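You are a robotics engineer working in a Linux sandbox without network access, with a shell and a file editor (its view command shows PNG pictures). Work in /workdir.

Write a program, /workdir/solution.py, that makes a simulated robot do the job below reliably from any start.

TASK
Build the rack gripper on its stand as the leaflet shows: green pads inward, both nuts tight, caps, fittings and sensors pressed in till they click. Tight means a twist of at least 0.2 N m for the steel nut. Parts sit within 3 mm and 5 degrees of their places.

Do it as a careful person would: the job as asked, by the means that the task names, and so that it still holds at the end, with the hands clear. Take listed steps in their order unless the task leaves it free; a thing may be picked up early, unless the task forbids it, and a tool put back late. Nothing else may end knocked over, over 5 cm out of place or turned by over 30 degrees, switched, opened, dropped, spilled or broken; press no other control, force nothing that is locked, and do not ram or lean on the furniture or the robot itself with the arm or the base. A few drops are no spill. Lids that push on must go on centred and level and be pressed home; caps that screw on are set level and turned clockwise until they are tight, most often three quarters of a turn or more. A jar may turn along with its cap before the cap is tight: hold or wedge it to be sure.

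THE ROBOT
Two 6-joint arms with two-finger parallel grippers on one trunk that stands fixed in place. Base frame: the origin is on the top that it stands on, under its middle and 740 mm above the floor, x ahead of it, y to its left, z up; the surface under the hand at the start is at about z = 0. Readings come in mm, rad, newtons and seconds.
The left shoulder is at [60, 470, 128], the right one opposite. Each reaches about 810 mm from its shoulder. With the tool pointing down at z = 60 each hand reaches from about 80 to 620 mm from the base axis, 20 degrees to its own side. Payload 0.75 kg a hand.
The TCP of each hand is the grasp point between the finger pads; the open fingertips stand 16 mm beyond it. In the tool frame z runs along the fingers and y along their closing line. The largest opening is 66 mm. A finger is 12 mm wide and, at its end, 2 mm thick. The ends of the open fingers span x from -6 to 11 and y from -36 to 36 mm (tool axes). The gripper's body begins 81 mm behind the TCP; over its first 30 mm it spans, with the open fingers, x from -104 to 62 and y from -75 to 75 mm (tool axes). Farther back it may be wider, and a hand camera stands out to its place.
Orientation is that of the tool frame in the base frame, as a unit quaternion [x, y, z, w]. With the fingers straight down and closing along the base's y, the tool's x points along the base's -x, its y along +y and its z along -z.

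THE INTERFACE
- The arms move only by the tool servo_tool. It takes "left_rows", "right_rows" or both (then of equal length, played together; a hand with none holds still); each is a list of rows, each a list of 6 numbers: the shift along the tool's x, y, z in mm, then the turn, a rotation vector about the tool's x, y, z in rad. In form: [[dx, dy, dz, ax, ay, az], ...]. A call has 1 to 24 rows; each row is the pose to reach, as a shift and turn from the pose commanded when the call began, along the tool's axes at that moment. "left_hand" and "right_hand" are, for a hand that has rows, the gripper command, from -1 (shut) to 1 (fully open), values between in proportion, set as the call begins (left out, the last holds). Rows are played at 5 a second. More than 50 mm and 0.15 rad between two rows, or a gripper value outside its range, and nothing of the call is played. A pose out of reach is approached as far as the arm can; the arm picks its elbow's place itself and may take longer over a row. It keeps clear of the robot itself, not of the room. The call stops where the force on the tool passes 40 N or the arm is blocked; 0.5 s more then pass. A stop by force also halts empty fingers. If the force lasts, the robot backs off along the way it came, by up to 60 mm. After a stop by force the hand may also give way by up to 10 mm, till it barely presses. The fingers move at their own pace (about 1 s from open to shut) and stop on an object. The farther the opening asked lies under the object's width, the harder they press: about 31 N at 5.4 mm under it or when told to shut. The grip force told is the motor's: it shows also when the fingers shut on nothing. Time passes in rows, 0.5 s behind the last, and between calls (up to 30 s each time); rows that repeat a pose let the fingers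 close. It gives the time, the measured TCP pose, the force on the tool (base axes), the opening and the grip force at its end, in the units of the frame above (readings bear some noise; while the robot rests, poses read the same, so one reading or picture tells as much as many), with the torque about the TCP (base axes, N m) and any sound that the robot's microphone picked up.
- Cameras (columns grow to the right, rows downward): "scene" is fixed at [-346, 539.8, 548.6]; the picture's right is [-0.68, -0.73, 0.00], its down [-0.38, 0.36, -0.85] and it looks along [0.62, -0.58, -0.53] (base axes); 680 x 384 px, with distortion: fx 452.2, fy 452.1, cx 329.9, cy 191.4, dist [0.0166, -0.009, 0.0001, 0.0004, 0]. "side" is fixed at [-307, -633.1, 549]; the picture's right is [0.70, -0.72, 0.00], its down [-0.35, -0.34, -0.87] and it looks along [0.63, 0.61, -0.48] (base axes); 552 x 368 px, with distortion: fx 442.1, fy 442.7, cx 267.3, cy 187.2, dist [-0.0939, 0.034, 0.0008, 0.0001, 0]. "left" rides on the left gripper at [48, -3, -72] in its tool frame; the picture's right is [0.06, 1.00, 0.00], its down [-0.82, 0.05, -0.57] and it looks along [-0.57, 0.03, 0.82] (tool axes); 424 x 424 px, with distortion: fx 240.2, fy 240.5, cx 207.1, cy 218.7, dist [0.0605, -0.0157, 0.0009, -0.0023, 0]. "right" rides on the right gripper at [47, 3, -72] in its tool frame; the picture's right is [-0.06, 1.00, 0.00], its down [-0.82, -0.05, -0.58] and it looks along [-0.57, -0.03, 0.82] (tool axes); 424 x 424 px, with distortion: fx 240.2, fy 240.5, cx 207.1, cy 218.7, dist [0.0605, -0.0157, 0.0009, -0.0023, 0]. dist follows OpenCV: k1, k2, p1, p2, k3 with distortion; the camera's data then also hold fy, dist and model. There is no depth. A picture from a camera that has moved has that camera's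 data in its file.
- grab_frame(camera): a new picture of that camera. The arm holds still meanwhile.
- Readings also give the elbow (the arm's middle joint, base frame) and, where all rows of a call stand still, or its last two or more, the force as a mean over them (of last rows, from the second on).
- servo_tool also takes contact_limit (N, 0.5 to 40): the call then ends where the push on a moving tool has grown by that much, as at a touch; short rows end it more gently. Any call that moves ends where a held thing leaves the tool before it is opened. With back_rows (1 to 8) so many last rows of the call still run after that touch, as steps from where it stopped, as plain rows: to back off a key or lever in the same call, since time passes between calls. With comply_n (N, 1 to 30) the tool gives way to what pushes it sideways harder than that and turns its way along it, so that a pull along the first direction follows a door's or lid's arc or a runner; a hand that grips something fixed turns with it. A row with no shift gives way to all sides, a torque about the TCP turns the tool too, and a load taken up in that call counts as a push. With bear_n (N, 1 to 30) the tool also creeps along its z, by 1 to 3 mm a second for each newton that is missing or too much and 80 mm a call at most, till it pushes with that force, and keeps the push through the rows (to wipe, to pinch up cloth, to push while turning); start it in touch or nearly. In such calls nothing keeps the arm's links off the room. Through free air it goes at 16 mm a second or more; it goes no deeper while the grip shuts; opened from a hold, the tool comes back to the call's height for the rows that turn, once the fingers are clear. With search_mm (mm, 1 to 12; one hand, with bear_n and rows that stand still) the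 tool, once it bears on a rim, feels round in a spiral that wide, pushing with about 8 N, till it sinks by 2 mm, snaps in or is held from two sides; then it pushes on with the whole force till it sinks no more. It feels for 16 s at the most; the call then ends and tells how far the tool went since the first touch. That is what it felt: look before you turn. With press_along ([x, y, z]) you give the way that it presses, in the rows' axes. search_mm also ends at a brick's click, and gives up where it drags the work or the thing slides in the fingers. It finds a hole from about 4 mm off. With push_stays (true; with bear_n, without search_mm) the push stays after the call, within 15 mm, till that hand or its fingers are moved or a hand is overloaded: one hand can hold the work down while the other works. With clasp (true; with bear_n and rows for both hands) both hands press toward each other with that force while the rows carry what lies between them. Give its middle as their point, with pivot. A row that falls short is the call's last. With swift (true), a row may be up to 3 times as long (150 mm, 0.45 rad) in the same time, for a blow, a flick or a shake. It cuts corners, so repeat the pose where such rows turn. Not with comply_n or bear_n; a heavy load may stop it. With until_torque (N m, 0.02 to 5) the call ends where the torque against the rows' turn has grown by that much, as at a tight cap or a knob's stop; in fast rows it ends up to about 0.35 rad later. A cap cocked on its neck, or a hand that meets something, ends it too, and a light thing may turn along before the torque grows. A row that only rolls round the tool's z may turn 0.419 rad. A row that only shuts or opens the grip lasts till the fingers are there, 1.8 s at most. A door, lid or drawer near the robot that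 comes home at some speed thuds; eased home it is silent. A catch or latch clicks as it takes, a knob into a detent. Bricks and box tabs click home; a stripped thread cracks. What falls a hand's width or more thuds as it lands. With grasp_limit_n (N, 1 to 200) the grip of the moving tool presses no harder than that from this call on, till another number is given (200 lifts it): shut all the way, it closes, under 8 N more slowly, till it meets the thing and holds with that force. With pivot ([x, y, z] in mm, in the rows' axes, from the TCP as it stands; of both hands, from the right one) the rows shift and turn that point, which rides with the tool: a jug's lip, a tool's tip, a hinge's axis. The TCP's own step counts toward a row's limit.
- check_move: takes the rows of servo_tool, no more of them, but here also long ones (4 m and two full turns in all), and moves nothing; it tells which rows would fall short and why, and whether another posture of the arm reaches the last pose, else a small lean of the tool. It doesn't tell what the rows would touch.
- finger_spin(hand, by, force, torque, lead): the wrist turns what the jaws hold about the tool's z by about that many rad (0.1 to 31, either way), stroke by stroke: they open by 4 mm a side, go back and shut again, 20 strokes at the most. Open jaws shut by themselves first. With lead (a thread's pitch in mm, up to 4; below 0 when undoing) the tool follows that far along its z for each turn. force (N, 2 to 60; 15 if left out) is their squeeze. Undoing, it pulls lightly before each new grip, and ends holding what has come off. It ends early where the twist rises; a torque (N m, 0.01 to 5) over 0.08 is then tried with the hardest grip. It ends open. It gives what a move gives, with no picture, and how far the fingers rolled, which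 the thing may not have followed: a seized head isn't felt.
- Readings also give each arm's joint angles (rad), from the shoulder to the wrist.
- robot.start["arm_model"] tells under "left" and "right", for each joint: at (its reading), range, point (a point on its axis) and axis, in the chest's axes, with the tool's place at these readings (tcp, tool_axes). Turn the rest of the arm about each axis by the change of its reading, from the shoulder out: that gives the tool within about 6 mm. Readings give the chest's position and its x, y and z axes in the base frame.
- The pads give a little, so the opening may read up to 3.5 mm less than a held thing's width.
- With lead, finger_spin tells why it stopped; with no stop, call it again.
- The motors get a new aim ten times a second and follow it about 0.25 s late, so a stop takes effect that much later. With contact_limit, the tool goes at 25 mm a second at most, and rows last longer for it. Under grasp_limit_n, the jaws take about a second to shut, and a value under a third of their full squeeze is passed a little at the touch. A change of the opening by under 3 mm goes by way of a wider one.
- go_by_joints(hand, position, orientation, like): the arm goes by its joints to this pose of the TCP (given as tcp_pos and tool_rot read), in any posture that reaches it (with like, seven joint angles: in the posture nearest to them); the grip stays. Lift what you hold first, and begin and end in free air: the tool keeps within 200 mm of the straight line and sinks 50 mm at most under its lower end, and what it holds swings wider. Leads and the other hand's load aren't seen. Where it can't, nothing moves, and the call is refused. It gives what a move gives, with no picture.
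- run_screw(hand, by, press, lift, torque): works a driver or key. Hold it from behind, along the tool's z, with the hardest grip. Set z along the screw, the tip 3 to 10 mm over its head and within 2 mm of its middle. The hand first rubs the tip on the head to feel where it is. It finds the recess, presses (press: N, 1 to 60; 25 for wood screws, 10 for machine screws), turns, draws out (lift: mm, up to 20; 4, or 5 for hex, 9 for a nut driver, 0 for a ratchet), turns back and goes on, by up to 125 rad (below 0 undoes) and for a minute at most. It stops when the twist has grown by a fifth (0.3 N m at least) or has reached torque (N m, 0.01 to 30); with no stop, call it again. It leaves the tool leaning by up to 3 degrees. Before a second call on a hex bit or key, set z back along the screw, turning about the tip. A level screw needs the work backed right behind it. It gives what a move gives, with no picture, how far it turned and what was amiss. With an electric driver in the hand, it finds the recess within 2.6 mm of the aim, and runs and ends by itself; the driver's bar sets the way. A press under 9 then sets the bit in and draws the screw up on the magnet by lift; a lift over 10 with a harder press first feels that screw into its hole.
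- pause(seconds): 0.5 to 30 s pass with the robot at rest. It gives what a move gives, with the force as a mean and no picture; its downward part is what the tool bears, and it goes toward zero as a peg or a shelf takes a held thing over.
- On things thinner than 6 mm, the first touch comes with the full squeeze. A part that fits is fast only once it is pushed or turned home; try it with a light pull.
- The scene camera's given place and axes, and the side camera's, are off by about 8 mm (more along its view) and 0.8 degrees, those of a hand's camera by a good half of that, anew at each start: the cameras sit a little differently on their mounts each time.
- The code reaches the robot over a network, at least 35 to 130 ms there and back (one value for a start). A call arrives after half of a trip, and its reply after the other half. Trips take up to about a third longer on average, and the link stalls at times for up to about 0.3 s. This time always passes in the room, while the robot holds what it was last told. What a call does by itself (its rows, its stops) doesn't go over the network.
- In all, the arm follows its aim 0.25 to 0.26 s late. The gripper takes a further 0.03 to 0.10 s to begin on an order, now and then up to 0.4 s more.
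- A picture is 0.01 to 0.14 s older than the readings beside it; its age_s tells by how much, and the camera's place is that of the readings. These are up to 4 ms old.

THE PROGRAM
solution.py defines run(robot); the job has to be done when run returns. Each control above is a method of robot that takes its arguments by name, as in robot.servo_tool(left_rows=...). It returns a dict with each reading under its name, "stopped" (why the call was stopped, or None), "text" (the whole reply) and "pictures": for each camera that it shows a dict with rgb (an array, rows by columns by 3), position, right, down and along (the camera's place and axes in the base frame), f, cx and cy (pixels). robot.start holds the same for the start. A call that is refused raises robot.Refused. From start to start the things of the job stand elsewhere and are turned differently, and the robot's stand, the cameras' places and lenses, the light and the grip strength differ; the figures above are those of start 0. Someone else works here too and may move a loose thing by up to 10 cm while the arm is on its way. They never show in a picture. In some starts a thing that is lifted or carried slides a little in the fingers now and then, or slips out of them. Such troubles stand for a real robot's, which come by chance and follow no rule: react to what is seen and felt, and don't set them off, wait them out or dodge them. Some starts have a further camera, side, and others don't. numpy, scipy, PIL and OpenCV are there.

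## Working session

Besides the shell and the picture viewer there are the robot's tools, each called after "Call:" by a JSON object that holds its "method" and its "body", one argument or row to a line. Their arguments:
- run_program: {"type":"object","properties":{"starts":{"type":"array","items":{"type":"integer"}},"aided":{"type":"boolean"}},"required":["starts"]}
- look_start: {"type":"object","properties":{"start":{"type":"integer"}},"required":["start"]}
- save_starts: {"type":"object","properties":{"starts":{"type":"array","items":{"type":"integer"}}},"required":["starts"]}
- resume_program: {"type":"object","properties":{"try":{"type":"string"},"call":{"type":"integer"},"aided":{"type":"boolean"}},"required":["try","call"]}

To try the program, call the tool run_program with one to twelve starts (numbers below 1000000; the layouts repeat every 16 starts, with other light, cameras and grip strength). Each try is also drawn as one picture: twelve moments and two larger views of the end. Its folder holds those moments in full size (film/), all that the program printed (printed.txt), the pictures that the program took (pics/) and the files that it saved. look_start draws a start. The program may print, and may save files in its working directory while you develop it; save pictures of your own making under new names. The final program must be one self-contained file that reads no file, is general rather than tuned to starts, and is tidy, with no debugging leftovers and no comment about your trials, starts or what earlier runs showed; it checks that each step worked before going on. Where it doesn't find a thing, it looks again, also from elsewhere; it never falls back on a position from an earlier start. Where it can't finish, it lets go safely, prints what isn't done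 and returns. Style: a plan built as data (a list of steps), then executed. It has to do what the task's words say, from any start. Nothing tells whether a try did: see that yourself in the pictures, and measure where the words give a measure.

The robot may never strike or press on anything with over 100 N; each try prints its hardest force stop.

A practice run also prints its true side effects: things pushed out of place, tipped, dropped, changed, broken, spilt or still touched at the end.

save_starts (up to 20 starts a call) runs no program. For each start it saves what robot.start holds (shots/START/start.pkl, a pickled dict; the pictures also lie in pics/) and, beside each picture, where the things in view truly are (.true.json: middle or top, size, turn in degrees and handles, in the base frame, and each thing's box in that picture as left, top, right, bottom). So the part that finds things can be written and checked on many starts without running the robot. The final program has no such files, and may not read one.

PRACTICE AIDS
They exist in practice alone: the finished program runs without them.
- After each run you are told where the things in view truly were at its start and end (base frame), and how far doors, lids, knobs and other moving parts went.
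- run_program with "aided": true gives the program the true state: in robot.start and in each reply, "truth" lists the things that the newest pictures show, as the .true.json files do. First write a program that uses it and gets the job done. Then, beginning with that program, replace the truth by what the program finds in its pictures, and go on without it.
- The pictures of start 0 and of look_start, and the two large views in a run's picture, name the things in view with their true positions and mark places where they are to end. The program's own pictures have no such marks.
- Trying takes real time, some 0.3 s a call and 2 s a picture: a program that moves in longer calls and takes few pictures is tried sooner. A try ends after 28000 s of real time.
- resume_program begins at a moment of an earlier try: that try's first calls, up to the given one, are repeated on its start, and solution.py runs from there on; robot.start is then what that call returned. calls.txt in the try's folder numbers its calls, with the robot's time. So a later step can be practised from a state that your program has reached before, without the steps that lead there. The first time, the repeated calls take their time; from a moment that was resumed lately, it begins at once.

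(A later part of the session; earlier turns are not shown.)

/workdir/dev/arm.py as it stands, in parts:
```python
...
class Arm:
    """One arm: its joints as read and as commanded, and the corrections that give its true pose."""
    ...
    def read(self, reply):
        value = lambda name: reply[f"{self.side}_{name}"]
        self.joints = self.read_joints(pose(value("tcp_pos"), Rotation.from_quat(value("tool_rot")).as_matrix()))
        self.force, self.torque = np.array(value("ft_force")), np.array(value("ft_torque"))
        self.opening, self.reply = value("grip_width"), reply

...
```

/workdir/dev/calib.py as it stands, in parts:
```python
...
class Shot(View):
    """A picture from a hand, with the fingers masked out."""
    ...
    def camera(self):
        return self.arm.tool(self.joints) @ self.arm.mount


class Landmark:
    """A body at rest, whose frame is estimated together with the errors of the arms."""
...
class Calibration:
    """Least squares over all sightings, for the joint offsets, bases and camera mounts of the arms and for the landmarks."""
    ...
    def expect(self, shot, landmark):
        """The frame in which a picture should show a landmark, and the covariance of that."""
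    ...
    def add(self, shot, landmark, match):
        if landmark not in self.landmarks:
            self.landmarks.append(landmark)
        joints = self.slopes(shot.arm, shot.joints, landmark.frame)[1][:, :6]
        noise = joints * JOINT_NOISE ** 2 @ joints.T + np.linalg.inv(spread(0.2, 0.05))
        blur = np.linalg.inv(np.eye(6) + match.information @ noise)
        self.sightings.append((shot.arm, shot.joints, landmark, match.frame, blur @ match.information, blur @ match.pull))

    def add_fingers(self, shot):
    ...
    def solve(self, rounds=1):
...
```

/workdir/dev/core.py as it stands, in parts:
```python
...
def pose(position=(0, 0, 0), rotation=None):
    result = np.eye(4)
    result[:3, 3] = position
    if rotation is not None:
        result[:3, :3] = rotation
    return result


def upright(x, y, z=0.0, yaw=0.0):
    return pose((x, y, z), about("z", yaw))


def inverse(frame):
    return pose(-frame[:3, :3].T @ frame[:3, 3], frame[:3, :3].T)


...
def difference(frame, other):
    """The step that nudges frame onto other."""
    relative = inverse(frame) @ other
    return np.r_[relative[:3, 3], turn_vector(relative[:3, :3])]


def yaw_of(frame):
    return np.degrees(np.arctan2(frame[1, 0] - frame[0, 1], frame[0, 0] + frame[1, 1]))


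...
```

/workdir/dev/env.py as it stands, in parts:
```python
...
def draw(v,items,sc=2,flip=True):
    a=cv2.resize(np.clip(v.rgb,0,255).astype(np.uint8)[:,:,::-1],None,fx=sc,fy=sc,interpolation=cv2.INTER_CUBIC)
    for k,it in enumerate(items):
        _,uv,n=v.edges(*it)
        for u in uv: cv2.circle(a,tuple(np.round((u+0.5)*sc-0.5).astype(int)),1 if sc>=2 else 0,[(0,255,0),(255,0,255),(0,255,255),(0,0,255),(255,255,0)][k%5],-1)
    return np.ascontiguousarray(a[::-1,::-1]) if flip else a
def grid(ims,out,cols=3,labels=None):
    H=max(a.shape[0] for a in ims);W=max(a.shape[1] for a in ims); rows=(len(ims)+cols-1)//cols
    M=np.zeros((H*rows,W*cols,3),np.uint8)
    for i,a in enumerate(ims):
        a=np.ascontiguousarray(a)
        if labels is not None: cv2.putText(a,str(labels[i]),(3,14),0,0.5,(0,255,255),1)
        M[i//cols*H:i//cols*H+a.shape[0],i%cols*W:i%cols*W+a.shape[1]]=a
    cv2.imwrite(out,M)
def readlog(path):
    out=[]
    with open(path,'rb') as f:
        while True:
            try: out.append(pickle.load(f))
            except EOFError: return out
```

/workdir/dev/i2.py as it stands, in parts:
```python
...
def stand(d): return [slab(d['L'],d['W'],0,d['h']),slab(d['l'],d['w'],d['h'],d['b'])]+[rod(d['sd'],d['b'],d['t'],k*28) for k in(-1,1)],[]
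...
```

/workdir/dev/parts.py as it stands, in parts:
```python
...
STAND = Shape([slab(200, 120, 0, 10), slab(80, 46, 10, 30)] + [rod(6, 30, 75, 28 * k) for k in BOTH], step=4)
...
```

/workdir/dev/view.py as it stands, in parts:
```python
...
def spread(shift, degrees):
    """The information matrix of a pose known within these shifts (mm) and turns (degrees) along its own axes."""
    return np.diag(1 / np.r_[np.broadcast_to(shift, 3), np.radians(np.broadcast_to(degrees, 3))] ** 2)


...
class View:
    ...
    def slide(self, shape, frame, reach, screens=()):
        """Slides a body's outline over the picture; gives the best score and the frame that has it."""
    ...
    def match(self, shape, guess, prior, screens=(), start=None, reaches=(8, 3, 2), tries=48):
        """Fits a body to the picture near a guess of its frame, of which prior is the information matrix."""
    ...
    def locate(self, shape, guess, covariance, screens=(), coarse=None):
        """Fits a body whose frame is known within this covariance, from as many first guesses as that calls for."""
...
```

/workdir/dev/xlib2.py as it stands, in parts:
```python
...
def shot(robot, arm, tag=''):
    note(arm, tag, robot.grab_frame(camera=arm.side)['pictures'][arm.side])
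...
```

Call:
{"method": "run_program", "body": {
  "starts": [0,1,2,3,4,5,6,7,8,9,10,11]
}}

```text
start 0: the program ran to its end; ended at 43 s after 35 calls; force stops 0; side effects: none; picture: runs/007_start0/film.png
truly, at the start (base frame, mm): wrist plate middle [326.0, 291.0, 5.0], turned 90.0 degrees; gripper housing middle [148.0, 258.0, 9.0], turned -8.0 degrees; brass pinion middle [415.0, 123.0, 11.0], turned 45.0 degrees; gripper cover middle [449.0, 315.0, 4.0], turned -9.0 degrees; toothed jaw middle [52.0, -212.0, 21.0], turned -155.0 degrees; gripper finger middle [413.0, -223.0, 40.0], turned 84.0 degrees; toothed jaw middle [527.0, -286.0, 21.0], turned 154.0 degrees; gripper finger middle [286.0, -163.0, 40.0], turned 125.0 degrees; steel nut middle [263.0, -384.0, 8.0], turned -147.0 degrees; finger cap middle [443.0, 17.0, 8.0], turned -137.0 degrees; air fitting middle [118.0, 107.0, 14.0], turned 63.0 degrees; jaw sensor middle [136.0, -38.0, 20.0], turned 119.0 degrees; steel nut middle [182.0, -135.0, 8.0], turned -54.0 degrees; finger cap middle [127.0, -114.0, 8.0], turned -100.0 degrees; air fitting middle [310.0, -267.0, 14.0], turned -112.0 degrees; jaw sensor middle [398.0, -329.0, 20.0], turned -81.0 degrees
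truly, at the end (base frame, mm): wrist plate middle [326.0, 291.0, 5.0], turned 90.0 degrees; gripper housing middle [148.0, 258.0, 9.0], turned -8.0 degrees; brass pinion middle [415.0, 123.0, 11.0], turned 45.0 degrees; gripper cover middle [449.0, 315.0, 4.0], turned -9.0 degrees; toothed jaw middle [52.0, -212.0, 21.0], turned -155.0 degrees; gripper finger middle [413.0, -223.0, 40.0], turned 84.0 degrees; toothed jaw middle [527.0, -286.0, 21.0], turned 154.0 degrees; gripper finger middle [286.0, -163.0, 40.0], turned 125.0 degrees; steel nut middle [263.0, -384.0, 8.0], turned -147.0 degrees; finger cap middle [443.0, 17.0, 8.0], turned -137.0 degrees; air fitting middle [118.0, 107.0, 14.0], turned 63.0 degrees; jaw sensor middle [136.0, -38.0, 20.0], turned 119.0 degrees; steel nut middle [182.0, -135.0, 8.0], turned -54.0 degrees; finger cap middle [127.0, -114.0, 8.0], turned -100.0 degrees; air fitting middle [310.0, -267.0, 14.0], turned -112.0 degrees; jaw sensor middle [398.0, -329.0, 20.0], turned -81.0 degrees
43.1

start 1: the program ran to its end; ended at 44 s after 35 calls; force stops 0; side effects: none; picture: runs/007_start1/film.png
truly, at the start (base frame, mm): wrist plate middle [302.0, 368.0, 5.0], turned -97.0 degrees; gripper housing middle [140.0, 273.0, 9.0], turned 130.0 degrees; brass pinion middle [539.0, -247.0, 11.0], turned 172.0 degrees; gripper cover middle [389.0, 223.0, 4.0], turned -45.0 degrees; toothed jaw middle [176.0, 41.0, 21.0], turned -73.0 degrees; gripper finger middle [445.0, -158.0, 40.0], turned 89.0 degrees; toothed jaw middle [230.0, -183.0, 21.0], turned -104.0 degrees; gripper finger middle [105.0, -277.0, 40.0], turned -139.0 degrees; steel nut middle [98.0, -40.0, 8.0], turned 60.0 degrees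; finger cap middle [458.0, 0.0, 8.0], turned 82.0 degrees; air fitting middle [387.0, -281.0, 14.0], turned 0.0 degrees; jaw sensor middle [415.0, -94.0, 20.0], turned 58.0 degrees; steel nut middle [437.0, -428.0, 8.0], turned 15.0 degrees; finger cap middle [428.0, -284.0, 8.0], turned -141.0 degrees; air fitting middle [430.0, 54.0, 14.0], turned 41.0 degrees; jaw sensor middle [303.0, -414.0, 20.0], turned -31.0 degrees
truly, at the end (base frame, mm): wrist plate middle [302.0, 368.0, 5.0], turned -97.0 degrees; gripper housing middle [140.0, 273.0, 9.0], turned 130.0 degrees; brass pinion middle [539.0, -247.0, 11.0], turned 172.0 degrees; gripper cover middle [389.0, 223.0, 4.0], turned -45.0 degrees; toothed jaw middle [176.0, 41.0, 21.0], turned -73.0 degrees; gripper finger middle [445.0, -158.0, 40.0], turned 89.0 degrees; toothed jaw middle [230.0, -183.0, 21.0], turned -104.0 degrees; gripper finger middle [105.0, -277.0, 40.0], turned -139.0 degrees; steel nut middle [98.0, -40.0, 8.0], turned 60.0 degrees; finger cap middle [458.0, 0.0, 8.0], turned 82.0 degrees; air fitting middle [387.0, -281.0, 14.0], turned 0.0 degrees; jaw sensor middle [415.0, -94.0, 20.0], turned 58.0 degrees; steel nut middle [437.0, -428.0, 8.0], turned 15.0 degrees; finger cap middle [428.0, -284.0, 8.0], turned -141.0 degrees; air fitting middle [430.0, 54.0, 14.0], turned 41.0 degrees; jaw sensor middle [303.0, -414.0, 20.0], turned -31.0 degrees
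44.1

start 2: the program ran to its end; ended at 43 s after 35 calls; force stops 0; side effects: none; picture: runs/007_start2/film.png
truly, at the start (base frame, mm): wrist plate middle [474.0, 345.0, 5.0], turned -64.0 degrees; gripper housing middle [339.0, 365.0, 9.0], turned -94.0 degrees; brass pinion middle [294.0, -299.0, 11.0], turned 29.0 degrees; gripper cover middle [147.0, 150.0, 4.0], turned 168.0 degrees; toothed jaw middle [198.0, -138.0, 21.0], turned 82.0 degrees; gripper finger middle [421.0, -94.0, 40.0], turned 146.0 degrees; toothed jaw middle [280.0, -170.0, 21.0], turned -74.0 degrees; gripper finger middle [504.0, -366.0, 40.0], turned 45.0 degrees; steel nut middle [347.0, -429.0, 8.0], turned -141.0 degrees; finger cap middle [71.0, -173.0, 8.0], turned 54.0 degrees; air fitting middle [426.0, -146.0, 14.0], turned 148.0 degrees; jaw sensor middle [344.0, -305.0, 20.0], turned 145.0 degrees; steel nut middle [619.0, -238.0, 8.0], turned 83.0 degrees; finger cap middle [214.0, -402.0, 8.0], turned 59.0 degrees; air fitting middle [483.0, -258.0, 14.0], turned -172.0 degrees; jaw sensor middle [384.0, -357.0, 20.0], turned -100.0 degrees
truly, at the end (base frame, mm): wrist plate middle [474.0, 345.0, 5.0], turned -64.0 degrees; gripper housing middle [339.0, 365.0, 9.0], turned -94.0 degrees; brass pinion middle [294.0, -299.0, 11.0], turned 29.0 degrees; gripper cover middle [147.0, 150.0, 4.0], turned 168.0 degrees; toothed jaw middle [198.0, -138.0, 21.0], turned 82.0 degrees; gripper finger middle [421.0, -94.0, 40.0], turned 146.0 degrees; toothed jaw middle [280.0, -170.0, 21.0], turned -74.0 degrees; gripper finger middle [504.0, -366.0, 40.0], turned 45.0 degrees; steel nut middle [347.0, -429.0, 8.0], turned -141.0 degrees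; finger cap middle [71.0, -173.0, 8.0], turned 54.0 degrees; air fitting middle [426.0, -146.0, 14.0], turned 148.0 degrees; jaw sensor middle [344.0, -305.0, 20.0], turned 145.0 degrees; steel nut middle [619.0, -238.0, 8.0], turned 83.0 degrees; finger cap middle [214.0, -402.0, 8.0], turned 59.0 degrees; air fitting middle [483.0, -258.0, 14.0], turned -172.0 degrees; jaw sensor middle [384.0, -357.0, 20.0], turned -100.0 degrees
42.3

start 3: the program ran to its end; ended at 43 s after 35 calls; force stops 0; side effects: none; picture: runs/007_start3/film.png
truly, at the start (base frame, mm): wrist plate middle [452.0, 205.0, 5.0], turned 47.0 degrees; gripper housing middle [273.0, 263.0, 9.0], turned 56.0 degrees; brass pinion middle [80.0, -139.0, 11.0], turned 50.0 degrees; gripper cover middle [422.0, 343.0, 4.0], turned -73.0 degrees; toothed jaw middle [218.0, -92.0, 21.0], turned -58.0 degrees; gripper finger middle [344.0, -486.0, 40.0], turned -3.0 degrees; toothed jaw middle [324.0, -217.0, 21.0], turned -105.0 degrees; gripper finger middle [455.0, -349.0, 40.0], turned -163.0 degrees; steel nut middle [160.0, -336.0, 8.0], turned -165.0 degrees; finger cap middle [296.0, 121.0, 8.0], turned -91.0 degrees; air fitting middle [487.0, -181.0, 14.0], turned -8.0 degrees; jaw sensor middle [508.0, 6.0, 20.0], turned 27.0 degrees; steel nut middle [384.0, -362.0, 8.0], turned 124.0 degrees; finger cap middle [254.0, 31.0, 8.0], turned -148.0 degrees; air fitting middle [230.0, -236.0, 14.0], turned 152.0 degrees; jaw sensor middle [307.0, -381.0, 20.0], turned 99.0 degrees
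truly, at the end (base frame, mm): wrist plate middle [452.0, 205.0, 5.0], turned 47.0 degrees; gripper housing middle [273.0, 263.0, 9.0], turned 56.0 degrees; brass pinion middle [80.0, -139.0, 11.0], turned 50.0 degrees; gripper cover middle [422.0, 343.0, 4.0], turned -73.0 degrees; toothed jaw middle [218.0, -92.0, 21.0], turned -58.0 degrees; gripper finger middle [344.0, -486.0, 40.0], turned -3.0 degrees; toothed jaw middle [324.0, -217.0, 21.0], turned -105.0 degrees; gripper finger middle [455.0, -349.0, 40.0], turned -163.0 degrees; steel nut middle [160.0, -336.0, 8.0], turned -165.0 degrees; finger cap middle [296.0, 121.0, 8.0], turned -91.0 degrees; air fitting middle [487.0, -181.0, 14.0], turned -8.0 degrees; jaw sensor middle [508.0, 6.0, 20.0], turned 27.0 degrees; steel nut middle [384.0, -362.0, 8.0], turned 124.0 degrees; finger cap middle [254.0, 31.0, 8.0], turned -148.0 degrees; air fitting middle [230.0, -236.0, 14.0], turned 152.0 degrees; jaw sensor middle [307.0, -381.0, 20.0], turned 99.0 degrees
43.0

start 4: the program ran to its end; ended at 41 s after 35 calls; force stops 0; side effects: none; picture: runs/007_start4/film.png
truly, at the start (base frame, mm): wrist plate middle [431.0, 164.0, 5.0], turned -92.0 degrees; gripper housing middle [108.0, 278.0, 9.0], turned 70.0 degrees; brass pinion middle [421.0, -182.0, 11.0], turned 99.0 degrees; gripper cover middle [311.0, 202.0, 4.0], turned -146.0 degrees; toothed jaw middle [170.0, -214.0, 21.0], turned 27.0 degrees; gripper finger middle [425.0, -19.0, 40.0], turned 93.0 degrees; toothed jaw middle [296.0, -249.0, 21.0], turned -94.0 degrees; gripper finger middle [449.0, -354.0, 40.0], turned 1.0 degrees; steel nut middle [273.0, -437.0, 8.0], turned 45.0 degrees; finger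 cap middle [184.0, -9.0, 8.0], turned -97.0 degrees; air fitting middle [553.0, -346.0, 14.0], turned -30.0 degrees; jaw sensor middle [411.0, -129.0, 20.0], turned -173.0 degrees; steel nut middle [137.0, -348.0, 8.0], turned 136.0 degrees; finger cap middle [413.0, -288.0, 8.0], turned -3.0 degrees; air fitting middle [395.0, 199.0, 14.0], turned -30.0 degrees; jaw sensor middle [481.0, -297.0, 20.0], turned -114.0 degrees
truly, at the end (base frame, mm): wrist plate middle [431.0, 164.0, 5.0], turned -92.0 degrees; gripper housing middle [108.0, 278.0, 9.0], turned 70.0 degrees; brass pinion middle [421.0, -182.0, 11.0], turned 99.0 degrees; gripper cover middle [311.0, 202.0, 4.0], turned -146.0 degrees; toothed jaw middle [170.0, -214.0, 21.0], turned 27.0 degrees; gripper finger middle [425.0, -19.0, 40.0], turned 93.0 degrees; toothed jaw middle [296.0, -249.0, 21.0], turned -94.0 degrees; gripper finger middle [449.0, -354.0, 40.0], turned 1.0 degrees; steel nut middle [273.0, -437.0, 8.0], turned 45.0 degrees; finger cap middle [184.0, -9.0, 8.0], turned -97.0 degrees; air fitting middle [553.0, -346.0, 14.0], turned -30.0 degrees; jaw sensor middle [411.0, -129.0, 20.0], turned -173.0 degrees; steel nut middle [137.0, -348.0, 8.0], turned 136.0 degrees; finger cap middle [413.0, -288.0, 8.0], turned -3.0 degrees; air fitting middle [395.0, 199.0, 14.0], turned -30.0 degrees; jaw sensor middle [481.0, -297.0, 20.0], turned -114.0 degrees
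41.3

start 5: the program ran to its end; ended at 42 s after 35 calls; force stops 0; side effects: none; picture: runs/007_start5/film.png
truly, at the start (base frame, mm): wrist plate middle [438.0, 96.0, 5.0], turned -94.0 degrees; gripper housing middle [259.0, 330.0, 9.0], turned -78.0 degrees; brass pinion middle [165.0, -51.0, 11.0], turned -13.0 degrees; gripper cover middle [420.0, 228.0, 4.0], turned -134.0 degrees; toothed jaw middle [110.0, -76.0, 21.0], turned 90.0 degrees; gripper finger middle [542.0, -176.0, 40.0], turned -73.0 degrees; toothed jaw middle [488.0, -334.0, 21.0], turned 147.0 degrees; gripper finger middle [377.0, -386.0, 40.0], turned 94.0 degrees; steel nut middle [146.0, -288.0, 8.0], turned 109.0 degrees; finger cap middle [234.0, -111.0, 8.0], turned 95.0 degrees; air fitting middle [290.0, -120.0, 14.0], turned -34.0 degrees; jaw sensor middle [411.0, -240.0, 20.0], turned -11.0 degrees; steel nut middle [620.0, -187.0, 8.0], turned -159.0 degrees; finger cap middle [256.0, -316.0, 8.0], turned -123.0 degrees; air fitting middle [181.0, 43.0, 14.0], turned -50.0 degrees; jaw sensor middle [306.0, -255.0, 20.0], turned -12.0 degrees
truly, at the end (base frame, mm): wrist plate middle [438.0, 96.0, 5.0], turned -94.0 degrees; gripper housing middle [259.0, 330.0, 9.0], turned -78.0 degrees; brass pinion middle [165.0, -51.0, 11.0], turned -13.0 degrees; gripper cover middle [420.0, 228.0, 4.0], turned -134.0 degrees; toothed jaw middle [110.0, -76.0, 21.0], turned 90.0 degrees; gripper finger middle [542.0, -176.0, 40.0], turned -73.0 degrees; toothed jaw middle [488.0, -334.0, 21.0], turned 147.0 degrees; gripper finger middle [377.0, -386.0, 40.0], turned 94.0 degrees; steel nut middle [146.0, -288.0, 8.0], turned 109.0 degrees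; finger cap middle [234.0, -111.0, 8.0], turned 95.0 degrees; air fitting middle [290.0, -120.0, 14.0], turned -34.0 degrees; jaw sensor middle [411.0, -240.0, 20.0], turned -11.0 degrees; steel nut middle [620.0, -187.0, 8.0], turned -159.0 degrees; finger cap middle [256.0, -316.0, 8.0], turned -123.0 degrees; air fitting middle [181.0, 43.0, 14.0], turned -50.0 degrees; jaw sensor middle [306.0, -255.0, 20.0], turned -12.0 degrees
42.0

start 6: the program ran to its end; ended at 44 s after 35 calls; force stops 0; side effects: none; picture: runs/007_start6/film.png
truly, at the start (base frame, mm): wrist plate middle [374.0, 110.0, 5.0], turned 91.0 degrees; gripper housing middle [37.0, 307.0, 9.0], turned 98.0 degrees; brass pinion middle [166.0, 9.0, 11.0], turned 96.0 degrees; gripper cover middle [289.0, 364.0, 4.0], turned -80.0 degrees; toothed jaw middle [336.0, -311.0, 21.0], turned 90.0 degrees; gripper finger middle [234.0, -267.0, 40.0], turned 86.0 degrees; toothed jaw middle [231.0, -146.0, 21.0], turned -99.0 degrees; gripper finger middle [229.0, -387.0, 40.0], turned 89.0 degrees; steel nut middle [134.0, -344.0, 8.0], turned 87.0 degrees; finger cap middle [368.0, -53.0, 8.0], turned -115.0 degrees; air fitting middle [363.0, 22.0, 14.0], turned -160.0 degrees; jaw sensor middle [453.0, -253.0, 20.0], turned 19.0 degrees; steel nut middle [123.0, -229.0, 8.0], turned 98.0 degrees; finger cap middle [406.0, -195.0, 8.0], turned 123.0 degrees; air fitting middle [67.0, 39.0, 14.0], turned -126.0 degrees; jaw sensor middle [568.0, -257.0, 20.0], turned 83.0 degrees
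truly, at the end (base frame, mm): wrist plate middle [374.0, 110.0, 5.0], turned 91.0 degrees; gripper housing middle [37.0, 307.0, 9.0], turned 98.0 degrees; brass pinion middle [166.0, 9.0, 11.0], turned 96.0 degrees; gripper cover middle [289.0, 364.0, 4.0], turned -80.0 degrees; toothed jaw middle [336.0, -311.0, 21.0], turned 90.0 degrees; gripper finger middle [234.0, -267.0, 40.0], turned 86.0 degrees; toothed jaw middle [231.0, -146.0, 21.0], turned -99.0 degrees; gripper finger middle [229.0, -387.0, 40.0], turned 89.0 degrees; steel nut middle [134.0, -344.0, 8.0], turned 87.0 degrees; finger cap middle [368.0, -53.0, 8.0], turned -115.0 degrees; air fitting middle [363.0, 22.0, 14.0], turned -160.0 degrees; jaw sensor middle [453.0, -253.0, 20.0], turned 19.0 degrees; steel nut middle [123.0, -229.0, 8.0], turned 98.0 degrees; finger cap middle [406.0, -195.0, 8.0], turned 123.0 degrees; air fitting middle [67.0, 39.0, 14.0], turned -126.0 degrees; jaw sensor middle [568.0, -257.0, 20.0], turned 83.0 degrees
44.0

start 7: the program ran to its end; ended at 43 s after 35 calls; force stops 0; side effects: none; picture: runs/007_start7/film.png
truly, at the start (base frame, mm): wrist plate middle [378.0, 239.0, 5.0], turned -170.0 degrees; gripper housing middle [233.0, 186.0, 9.0], turned 91.0 degrees; brass pinion middle [270.0, -156.0, 11.0], turned -77.0 degrees; gripper cover middle [398.0, 318.0, 4.0], turned 174.0 degrees; toothed jaw middle [570.0, -263.0, 21.0], turned 159.0 degrees; gripper finger middle [343.0, -179.0, 40.0], turned -94.0 degrees; toothed jaw middle [263.0, -391.0, 21.0], turned 111.0 degrees; gripper finger middle [458.0, -431.0, 40.0], turned -101.0 degrees; steel nut middle [299.0, -278.0, 8.0], turned -49.0 degrees; finger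 cap middle [676.0, -279.0, 8.0], turned 55.0 degrees; air fitting middle [495.0, -36.0, 14.0], turned -79.0 degrees; jaw sensor middle [139.0, -208.0, 20.0], turned 87.0 degrees; steel nut middle [506.0, -342.0, 8.0], turned -73.0 degrees; finger cap middle [261.0, -218.0, 8.0], turned -9.0 degrees; air fitting middle [396.0, -393.0, 14.0], turned 176.0 degrees; jaw sensor middle [477.0, -129.0, 20.0], turned 71.0 degrees
truly, at the end (base frame, mm): wrist plate middle [378.0, 239.0, 5.0], turned -170.0 degrees; gripper housing middle [233.0, 186.0, 9.0], turned 91.0 degrees; brass pinion middle [270.0, -156.0, 11.0], turned -77.0 degrees; gripper cover middle [398.0, 318.0, 4.0], turned 174.0 degrees; toothed jaw middle [570.0, -263.0, 21.0], turned 159.0 degrees; gripper finger middle [343.0, -179.0, 40.0], turned -94.0 degrees; toothed jaw middle [263.0, -391.0, 21.0], turned 111.0 degrees; gripper finger middle [458.0, -431.0, 40.0], turned -101.0 degrees; steel nut middle [299.0, -278.0, 8.0], turned -49.0 degrees; finger cap middle [676.0, -279.0, 8.0], turned 55.0 degrees; air fitting middle [495.0, -36.0, 14.0], turned -79.0 degrees; jaw sensor middle [139.0, -208.0, 20.0], turned 87.0 degrees; steel nut middle [506.0, -342.0, 8.0], turned -73.0 degrees; finger cap middle [261.0, -218.0, 8.0], turned -9.0 degrees; air fitting middle [396.0, -393.0, 14.0], turned 176.0 degrees; jaw sensor middle [477.0, -129.0, 20.0], turned 71.0 degrees
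42.3

start 8: the program ran to its end; ended at 43 s after 35 calls; force stops 0; side effects: none; picture: runs/007_start8/film.png
truly, at the start (base frame, mm): wrist plate middle [405.0, 176.0, 5.0], turned -119.0 degrees; gripper housing middle [169.0, 254.0, 9.0], turned -35.0 degrees; brass pinion middle [337.0, -251.0, 11.0], turned 167.0 degrees; gripper cover middle [490.0, 299.0, 4.0], turned -9.0 degrees; toothed jaw middle [180.0, 27.0, 21.0], turned 90.0 degrees; gripper finger middle [168.0, -112.0, 40.0], turned -169.0 degrees; toothed jaw middle [395.0, -456.0, 21.0], turned 39.0 degrees; gripper finger middle [511.0, -489.0, 40.0], turned 167.0 degrees; steel nut middle [267.0, -233.0, 8.0], turned 8.0 degrees; finger cap middle [516.0, 66.0, 8.0], turned -155.0 degrees; air fitting middle [116.0, -213.0, 14.0], turned -28.0 degrees; jaw sensor middle [605.0, -319.0, 20.0], turned 46.0 degrees; steel nut middle [168.0, -330.0, 8.0], turned -57.0 degrees; finger cap middle [672.0, -326.0, 8.0], turned -60.0 degrees; air fitting middle [477.0, 61.0, 14.0], turned 61.0 degrees; jaw sensor middle [529.0, -300.0, 20.0], turned -93.0 degrees
truly, at the end (base frame, mm): wrist plate middle [405.0, 176.0, 5.0], turned -119.0 degrees; gripper housing middle [169.0, 254.0, 9.0], turned -35.0 degrees; brass pinion middle [337.0, -251.0, 11.0], turned 167.0 degrees; gripper cover middle [490.0, 299.0, 4.0], turned -9.0 degrees; toothed jaw middle [180.0, 27.0, 21.0], turned 90.0 degrees; gripper finger middle [168.0, -112.0, 40.0], turned -169.0 degrees; toothed jaw middle [395.0, -456.0, 21.0], turned 39.0 degrees; gripper finger middle [511.0, -489.0, 40.0], turned 167.0 degrees; steel nut middle [267.0, -233.0, 8.0], turned 8.0 degrees; finger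 cap middle [516.0, 66.0, 8.0], turned -155.0 degrees; air fitting middle [116.0, -213.0, 14.0], turned -28.0 degrees; jaw sensor middle [605.0, -319.0, 20.0], turned 46.0 degrees; steel nut middle [168.0, -330.0, 8.0], turned -57.0 degrees; finger cap middle [672.0, -326.0, 8.0], turned -60.0 degrees; air fitting middle [477.0, 61.0, 14.0], turned 61.0 degrees; jaw sensor middle [529.0, -300.0, 20.0], turned -93.0 degrees
43.0

start 9: the program ran to its end; ended at 42 s after 35 calls; force stops 0; side effects: none; picture: runs/007_start9/film.png
truly, at the start (base frame, mm): wrist plate middle [359.0, 252.0, 5.0], turned -77.0 degrees; gripper housing middle [122.0, 249.0, 9.0], turned -46.0 degrees; brass pinion middle [311.0, -101.0, 11.0], turned 108.0 degrees; gripper cover middle [392.0, 368.0, 4.0], turned 92.0 degrees; toothed jaw middle [233.0, -372.0, 21.0], turned 104.0 degrees; gripper finger middle [190.0, -84.0, 40.0], turned 113.0 degrees; toothed jaw middle [107.0, -221.0, 21.0], turned 38.0 degrees; gripper finger middle [407.0, -360.0, 40.0], turned 71.0 degrees; steel nut middle [267.0, -116.0, 8.0], turned 50.0 degrees; finger cap middle [200.0, -282.0, 8.0], turned -26.0 degrees; air fitting middle [436.0, -103.0, 14.0], turned 157.0 degrees; jaw sensor middle [428.0, -203.0, 20.0], turned 23.0 degrees; steel nut middle [162.0, -380.0, 8.0], turned -152.0 degrees; finger cap middle [276.0, 186.0, 8.0], turned 94.0 degrees; air fitting middle [412.0, 86.0, 14.0], turned 175.0 degrees; jaw sensor middle [365.0, -291.0, 20.0], turned -11.0 degrees
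truly, at the end (base frame, mm): wrist plate middle [359.0, 252.0, 5.0], turned -77.0 degrees; gripper housing middle [122.0, 249.0, 9.0], turned -46.0 degrees; brass pinion middle [311.0, -101.0, 11.0], turned 108.0 degrees; gripper cover middle [392.0, 368.0, 4.0], turned 92.0 degrees; toothed jaw middle [233.0, -372.0, 21.0], turned 104.0 degrees; gripper finger middle [190.0, -84.0, 40.0], turned 113.0 degrees; toothed jaw middle [107.0, -221.0, 21.0], turned 38.0 degrees; gripper finger middle [407.0, -360.0, 40.0], turned 71.0 degrees; steel nut middle [267.0, -116.0, 8.0], turned 50.0 degrees; finger cap middle [200.0, -282.0, 8.0], turned -26.0 degrees; air fitting middle [436.0, -103.0, 14.0], turned 157.0 degrees; jaw sensor middle [428.0, -203.0, 20.0], turned 23.0 degrees; steel nut middle [162.0, -380.0, 8.0], turned -152.0 degrees; finger cap middle [276.0, 186.0, 8.0], turned 94.0 degrees; air fitting middle [412.0, 86.0, 14.0], turned 175.0 degrees; jaw sensor middle [365.0, -291.0, 20.0], turned -11.0 degrees
42.1

start 10: the program ran to its end; ended at 42 s after 35 calls; force stops 0; side effects: none; picture: runs/007_start10/film.png
truly, at the start (base frame, mm): wrist plate middle [230.0, 243.0, 5.0], turned 137.0 degrees; gripper housing middle [35.0, 160.0, 9.0], turned 152.0 degrees; brass pinion middle [481.0, -213.0, 11.0], turned 26.0 degrees; gripper cover middle [272.0, 391.0, 4.0], turned 148.0 degrees; toothed jaw middle [-13.0, -99.0, 21.0], turned 169.0 degrees; gripper finger middle [233.0, -150.0, 40.0], turned 9.0 degrees; toothed jaw middle [320.0, -416.0, 21.0], turned -172.0 degrees; gripper finger middle [135.0, -203.0, 40.0], turned -102.0 degrees; steel nut middle [456.0, -264.0, 8.0], turned -43.0 degrees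; finger cap middle [366.0, 10.0, 8.0], turned 95.0 degrees; air fitting middle [414.0, -199.0, 14.0], turned 6.0 degrees; jaw sensor middle [358.0, 110.0, 20.0], turned -69.0 degrees; steel nut middle [43.0, -281.0, 8.0], turned -1.0 degrees; finger cap middle [459.0, -310.0, 8.0], turned 133.0 degrees; air fitting middle [98.0, -140.0, 14.0], turned -3.0 degrees; jaw sensor middle [314.0, -275.0, 20.0], turned 144.0 degrees
truly, at the end (base frame, mm): wrist plate middle [230.0, 243.0, 5.0], turned 137.0 degrees; gripper housing middle [35.0, 160.0, 9.0], turned 152.0 degrees; brass pinion middle [481.0, -213.0, 11.0], turned 26.0 degrees; gripper cover middle [272.0, 391.0, 4.0], turned 148.0 degrees; toothed jaw middle [-13.0, -99.0, 21.0], turned 169.0 degrees; gripper finger middle [233.0, -150.0, 40.0], turned 9.0 degrees; toothed jaw middle [320.0, -416.0, 21.0], turned -172.0 degrees; gripper finger middle [135.0, -203.0, 40.0], turned -102.0 degrees; steel nut middle [456.0, -264.0, 8.0], turned -43.0 degrees; finger cap middle [366.0, 10.0, 8.0], turned 95.0 degrees; air fitting middle [414.0, -199.0, 14.0], turned 6.0 degrees; jaw sensor middle [358.0, 110.0, 20.0], turned -69.0 degrees; steel nut middle [43.0, -281.0, 8.0], turned -1.0 degrees; finger cap middle [459.0, -310.0, 8.0], turned 133.0 degrees; air fitting middle [98.0, -140.0, 14.0], turned -3.0 degrees; jaw sensor middle [314.0, -275.0, 20.0], turned 144.0 degrees
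42.2

start 11: the program ran to its end; ended at 44 s after 35 calls; force stops 0; side effects: none; picture: runs/007_start11/film.png
truly, at the start (base frame, mm): wrist plate middle [430.0, 229.0, 5.0], turned -133.0 degrees; gripper housing middle [200.0, 293.0, 9.0], turned -171.0 degrees; brass pinion middle [174.0, -52.0, 11.0], turned 23.0 degrees; gripper cover middle [419.0, 343.0, 4.0], turned 44.0 degrees; toothed jaw middle [492.0, -382.0, 21.0], turned -44.0 degrees; gripper finger middle [421.0, -15.0, 40.0], turned 21.0 degrees; toothed jaw middle [592.0, -264.0, 21.0], turned 158.0 degrees; gripper finger middle [431.0, 127.0, 40.0], turned 0.0 degrees; steel nut middle [207.0, -327.0, 8.0], turned 125.0 degrees; finger cap middle [201.0, 165.0, 8.0], turned 14.0 degrees; air fitting middle [430.0, -79.0, 14.0], turned -107.0 degrees; jaw sensor middle [408.0, -327.0, 20.0], turned 172.0 degrees; steel nut middle [214.0, 2.0, 8.0], turned -96.0 degrees; finger cap middle [285.0, -145.0, 8.0], turned -60.0 degrees; air fitting middle [118.0, -239.0, 14.0], turned -129.0 degrees; jaw sensor middle [271.0, -221.0, 20.0], turned -153.0 degrees
truly, at the end (base frame, mm): wrist plate middle [430.0, 229.0, 5.0], turned -133.0 degrees; gripper housing middle [200.0, 293.0, 9.0], turned -171.0 degrees; brass pinion middle [174.0, -52.0, 11.0], turned 23.0 degrees; gripper cover middle [419.0, 343.0, 4.0], turned 44.0 degrees; toothed jaw middle [492.0, -382.0, 21.0], turned -44.0 degrees; gripper finger middle [421.0, -15.0, 40.0], turned 21.0 degrees; toothed jaw middle [592.0, -264.0, 21.0], turned 158.0 degrees; gripper finger middle [431.0, 127.0, 40.0], turned 0.0 degrees; steel nut middle [207.0, -327.0, 8.0], turned 125.0 degrees;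 finger cap middle [201.0, 165.0, 8.0], turned 14.0 degrees; air fitting middle [430.0, -79.0, 14.0], turned -107.0 degrees; jaw sensor middle [408.0, -327.0, 20.0], turned 172.0 degrees; steel nut middle [214.0, 2.0, 8.0], turned -96.0 degrees; finger cap middle [285.0, -145.0, 8.0], turned -60.0 degrees; air fitting middle [118.0, -239.0, 14.0], turned -129.0 degrees; jaw sensor middle [271.0, -221.0, 20.0], turned -153.0 degrees
43.7
```

```bash
cd /workdir; cat > dev/t2.py <<'E'
exec(open('/workdir/dev/env.py').read())
class R: pass
def find_stand(shot):
    back=inverse(shot.camera); starts=[]
    for x in range(220,441,55):
        for y in range(-110,131,60):
            for yaw in (82,86,90,94,98):
                starts.append(shot.slide(STAND,back@upright(x,y,0,yaw),28))
    starts.sort(key=lambda s:-s[0])
    return max((shot.match(STAND,s[1],spread(15,4),reaches=(8,4,2,2)) for s in starts[:4]),key=lambda m:m.score*min(m.count,200))
out={}
for st in map(int,sys.argv[1:]):
    d=glob.glob(f'/workdir/runs/00[78]_start{st}')[0]; log=readlog(d+'/log.pkl'); R.start=log[0]['start']; arms={s:Arm(R,s) for s in('left','right')}; cal=Calibration(arms.values()); stand=None; t=time.time(); sc=[]; ims=[]
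    for e in log:
        if e['tag']!='survey': continue
        a=arms[e['side']]; a.joints=e['q']; sh=Shot(a,e['pic'])
        if sum(m[0] is a for m in cal.mount_sightings)<2: cal.add_fingers(sh)
        if stand is None:
            m=find_stand(sh); W=sh.camera@m.frame; stand=Landmark(upright(W[0,3],W[1,3],0,yaw_of(W)))
        m=sh.locate(STAND,*cal.expect(sh,stand)); sc.append((round(m.score,2),m.count))
        if m.score>.45 and m.count>60: cal.add(sh,stand,m); cal.solve(2)
        ims.append(draw(sh,[(STAND,cal.expect(sh,stand)[0])],1))
    print(st,round(time.time()-t,1),stand.frame[:2,3],round(yaw_of(stand.frame),1),sc)
    for a in arms.values(): print('    ',np.degrees(a.offsets),difference(pose(a.shoulder),a.base)*[1,1,1,57,57,57])
grid(ims,'v/a.png',5)
E
python3 dev/t2.py 1 2 3 6 10 8 0
```

```text
1 3.6 [319.75  48.16] 91.2 [(0.72, 361), (0.88, 84), (0.66, 469), (0.79, 112), (0.6, 420), (0.66, 171), (0.83, 46), (0.67, 463), (0.59, 103), (0.0, 0), (0.58, 469), (0.0, 0), (0.6, 469), (0.49, 198), (0.52, 45)]
     [ 1.33 -0.44  1.22  1.1   1.13 -1.8 ] [ 0.25  0.26  0.26  0.21 -0.2   0.05]
     [ 0.99 -0.19 -0.13  0.94 -3.85 -3.85] [-0.25 -0.26 -0.72 -0.15  0.31  0.04]
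2 2.6 [313.87  43.53] 90.4 [(0.75, 370), (0.89, 103), (0.66, 468), (0.91, 74), (0.67, 420), (0.76, 196), (0.84, 61), (0.7, 457), (0.69, 116), (0.0, 0), (0.64, 469), (0.0, 0), (0.67, 469), (0.5, 111), (0.56, 41)]
     [ 0.7  -0.32  0.18 -0.65  1.11 -0.37] [ 0.08  2.   -1.15  0.22  0.18  0.03]
     [-0.05  0.03  0.12  2.26 -1.33 -1.69] [-0.07 -2.01  0.06  0.1   0.37 -0.  ]
3 2.6 [368.21  -7.97] 90.6 [(0.6, 369), (0.55, 191), (0.6, 401), (0.0, 0), (0.64, 468), (0.64, 73), (0.69, 38), (0.6, 415), (0.54, 215), (0.0, 0), (0.62, 416), (0.0, 0), (0.57, 468), (0.62, 116), (0.58, 68)]
     [ 1.16 -0.52  1.11 -1.69  0.09  0.09] [ 0.2   1.11  1.74 -0.07  0.27  0.05]
     [ 0.73 -0.13  0.22 -1.59 -1.93  1.15] [-0.21 -1.14  2.49 -0.74  0.09  0.03]
6 2.3 [260.7  38.9] 89.9 [(0.79, 268), (0.0, 0), (0.65, 450), (0.59, 321), (0.66, 397), (0.6, 333), (0.85, 26), (0.71, 314), (0.67, 49), (0.0, 0), (0.56, 468), (0.61, 52), (0.62, 419), (0.5, 201), (0.0, 0)]
     [-0.6   0.43 -0.32  1.19  0.56 -0.41] [-0.1  -0.31 -0.09  0.09  0.02 -0.02]
     [-0.3  -0.05  0.46  0.21  1.47 -2.03] [ 0.1   0.31  0.32 -0.47 -0.18 -0.01]
10 2.6 [271.64  37.55] 90.6 [(0.78, 294), (0.0, 0), (0.68, 433), (0.65, 236), (0.66, 389), (0.73, 303), (0.83, 38), (0.73, 243), (0.0, 0), (0.0, 0), (0.61, 467), (0.43, 84), (0.64, 403), (0.33, 158), (0.0, 0)]
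     [ 0.32 -0.05  1.05  0.92 -1.29  2.4 ] [ 0.02 -4.27  1.15  0.09 -0.11  0.01]
     [-0.1   0.62  0.64 -3.7  -0.7  -2.78] [-0.01  4.28  1.58  0.27 -0.33 -0.  ]
8 2.7 [361.59 -13.64] 89.7 [(0.62, 342), (0.58, 203), (0.6, 373), (0.0, 0), (0.64, 468), (0.55, 165), (0.73, 79), (0.72, 334), (0.62, 245), (0.0, 0), (0.68, 417), (0.0, 0), (0.62, 464), (0.6, 62), (0.63, 47)]
     [ 0.72  0.47  0.34 -3.12  0.24  6.18] [-0.    2.23 -0.43 -0.17 -0.45  0.03]
     [-0.73 -0.24  0.63  0.68  1.68 -2.11] [ 0.01 -2.24  1.38 -0.28  0.04 -0.03]
0 2.5 [314.33  42.58] 90.0 [(0.77, 375), (0.91, 102), (0.67, 468), (0.91, 125), (0.73, 470), (0.8, 203), (0.78, 58), (0.71, 442), (0.69, 98), (0.0, 0), (0.63, 469), (0.0, 0), (0.67, 469), (0.83, 61), (0.62, 48)]
     [ 0.46 -0.77  1.82 -0.15 -0.76 -2.11] [-0.05  2.38  1.44  0.09 -0.17  0.02]
     [-0.98 -0.32  0.7   3.81 -0.24  0.17] [ 0.06 -2.38 -0.51  0.1  -0.01 -0.04]
```

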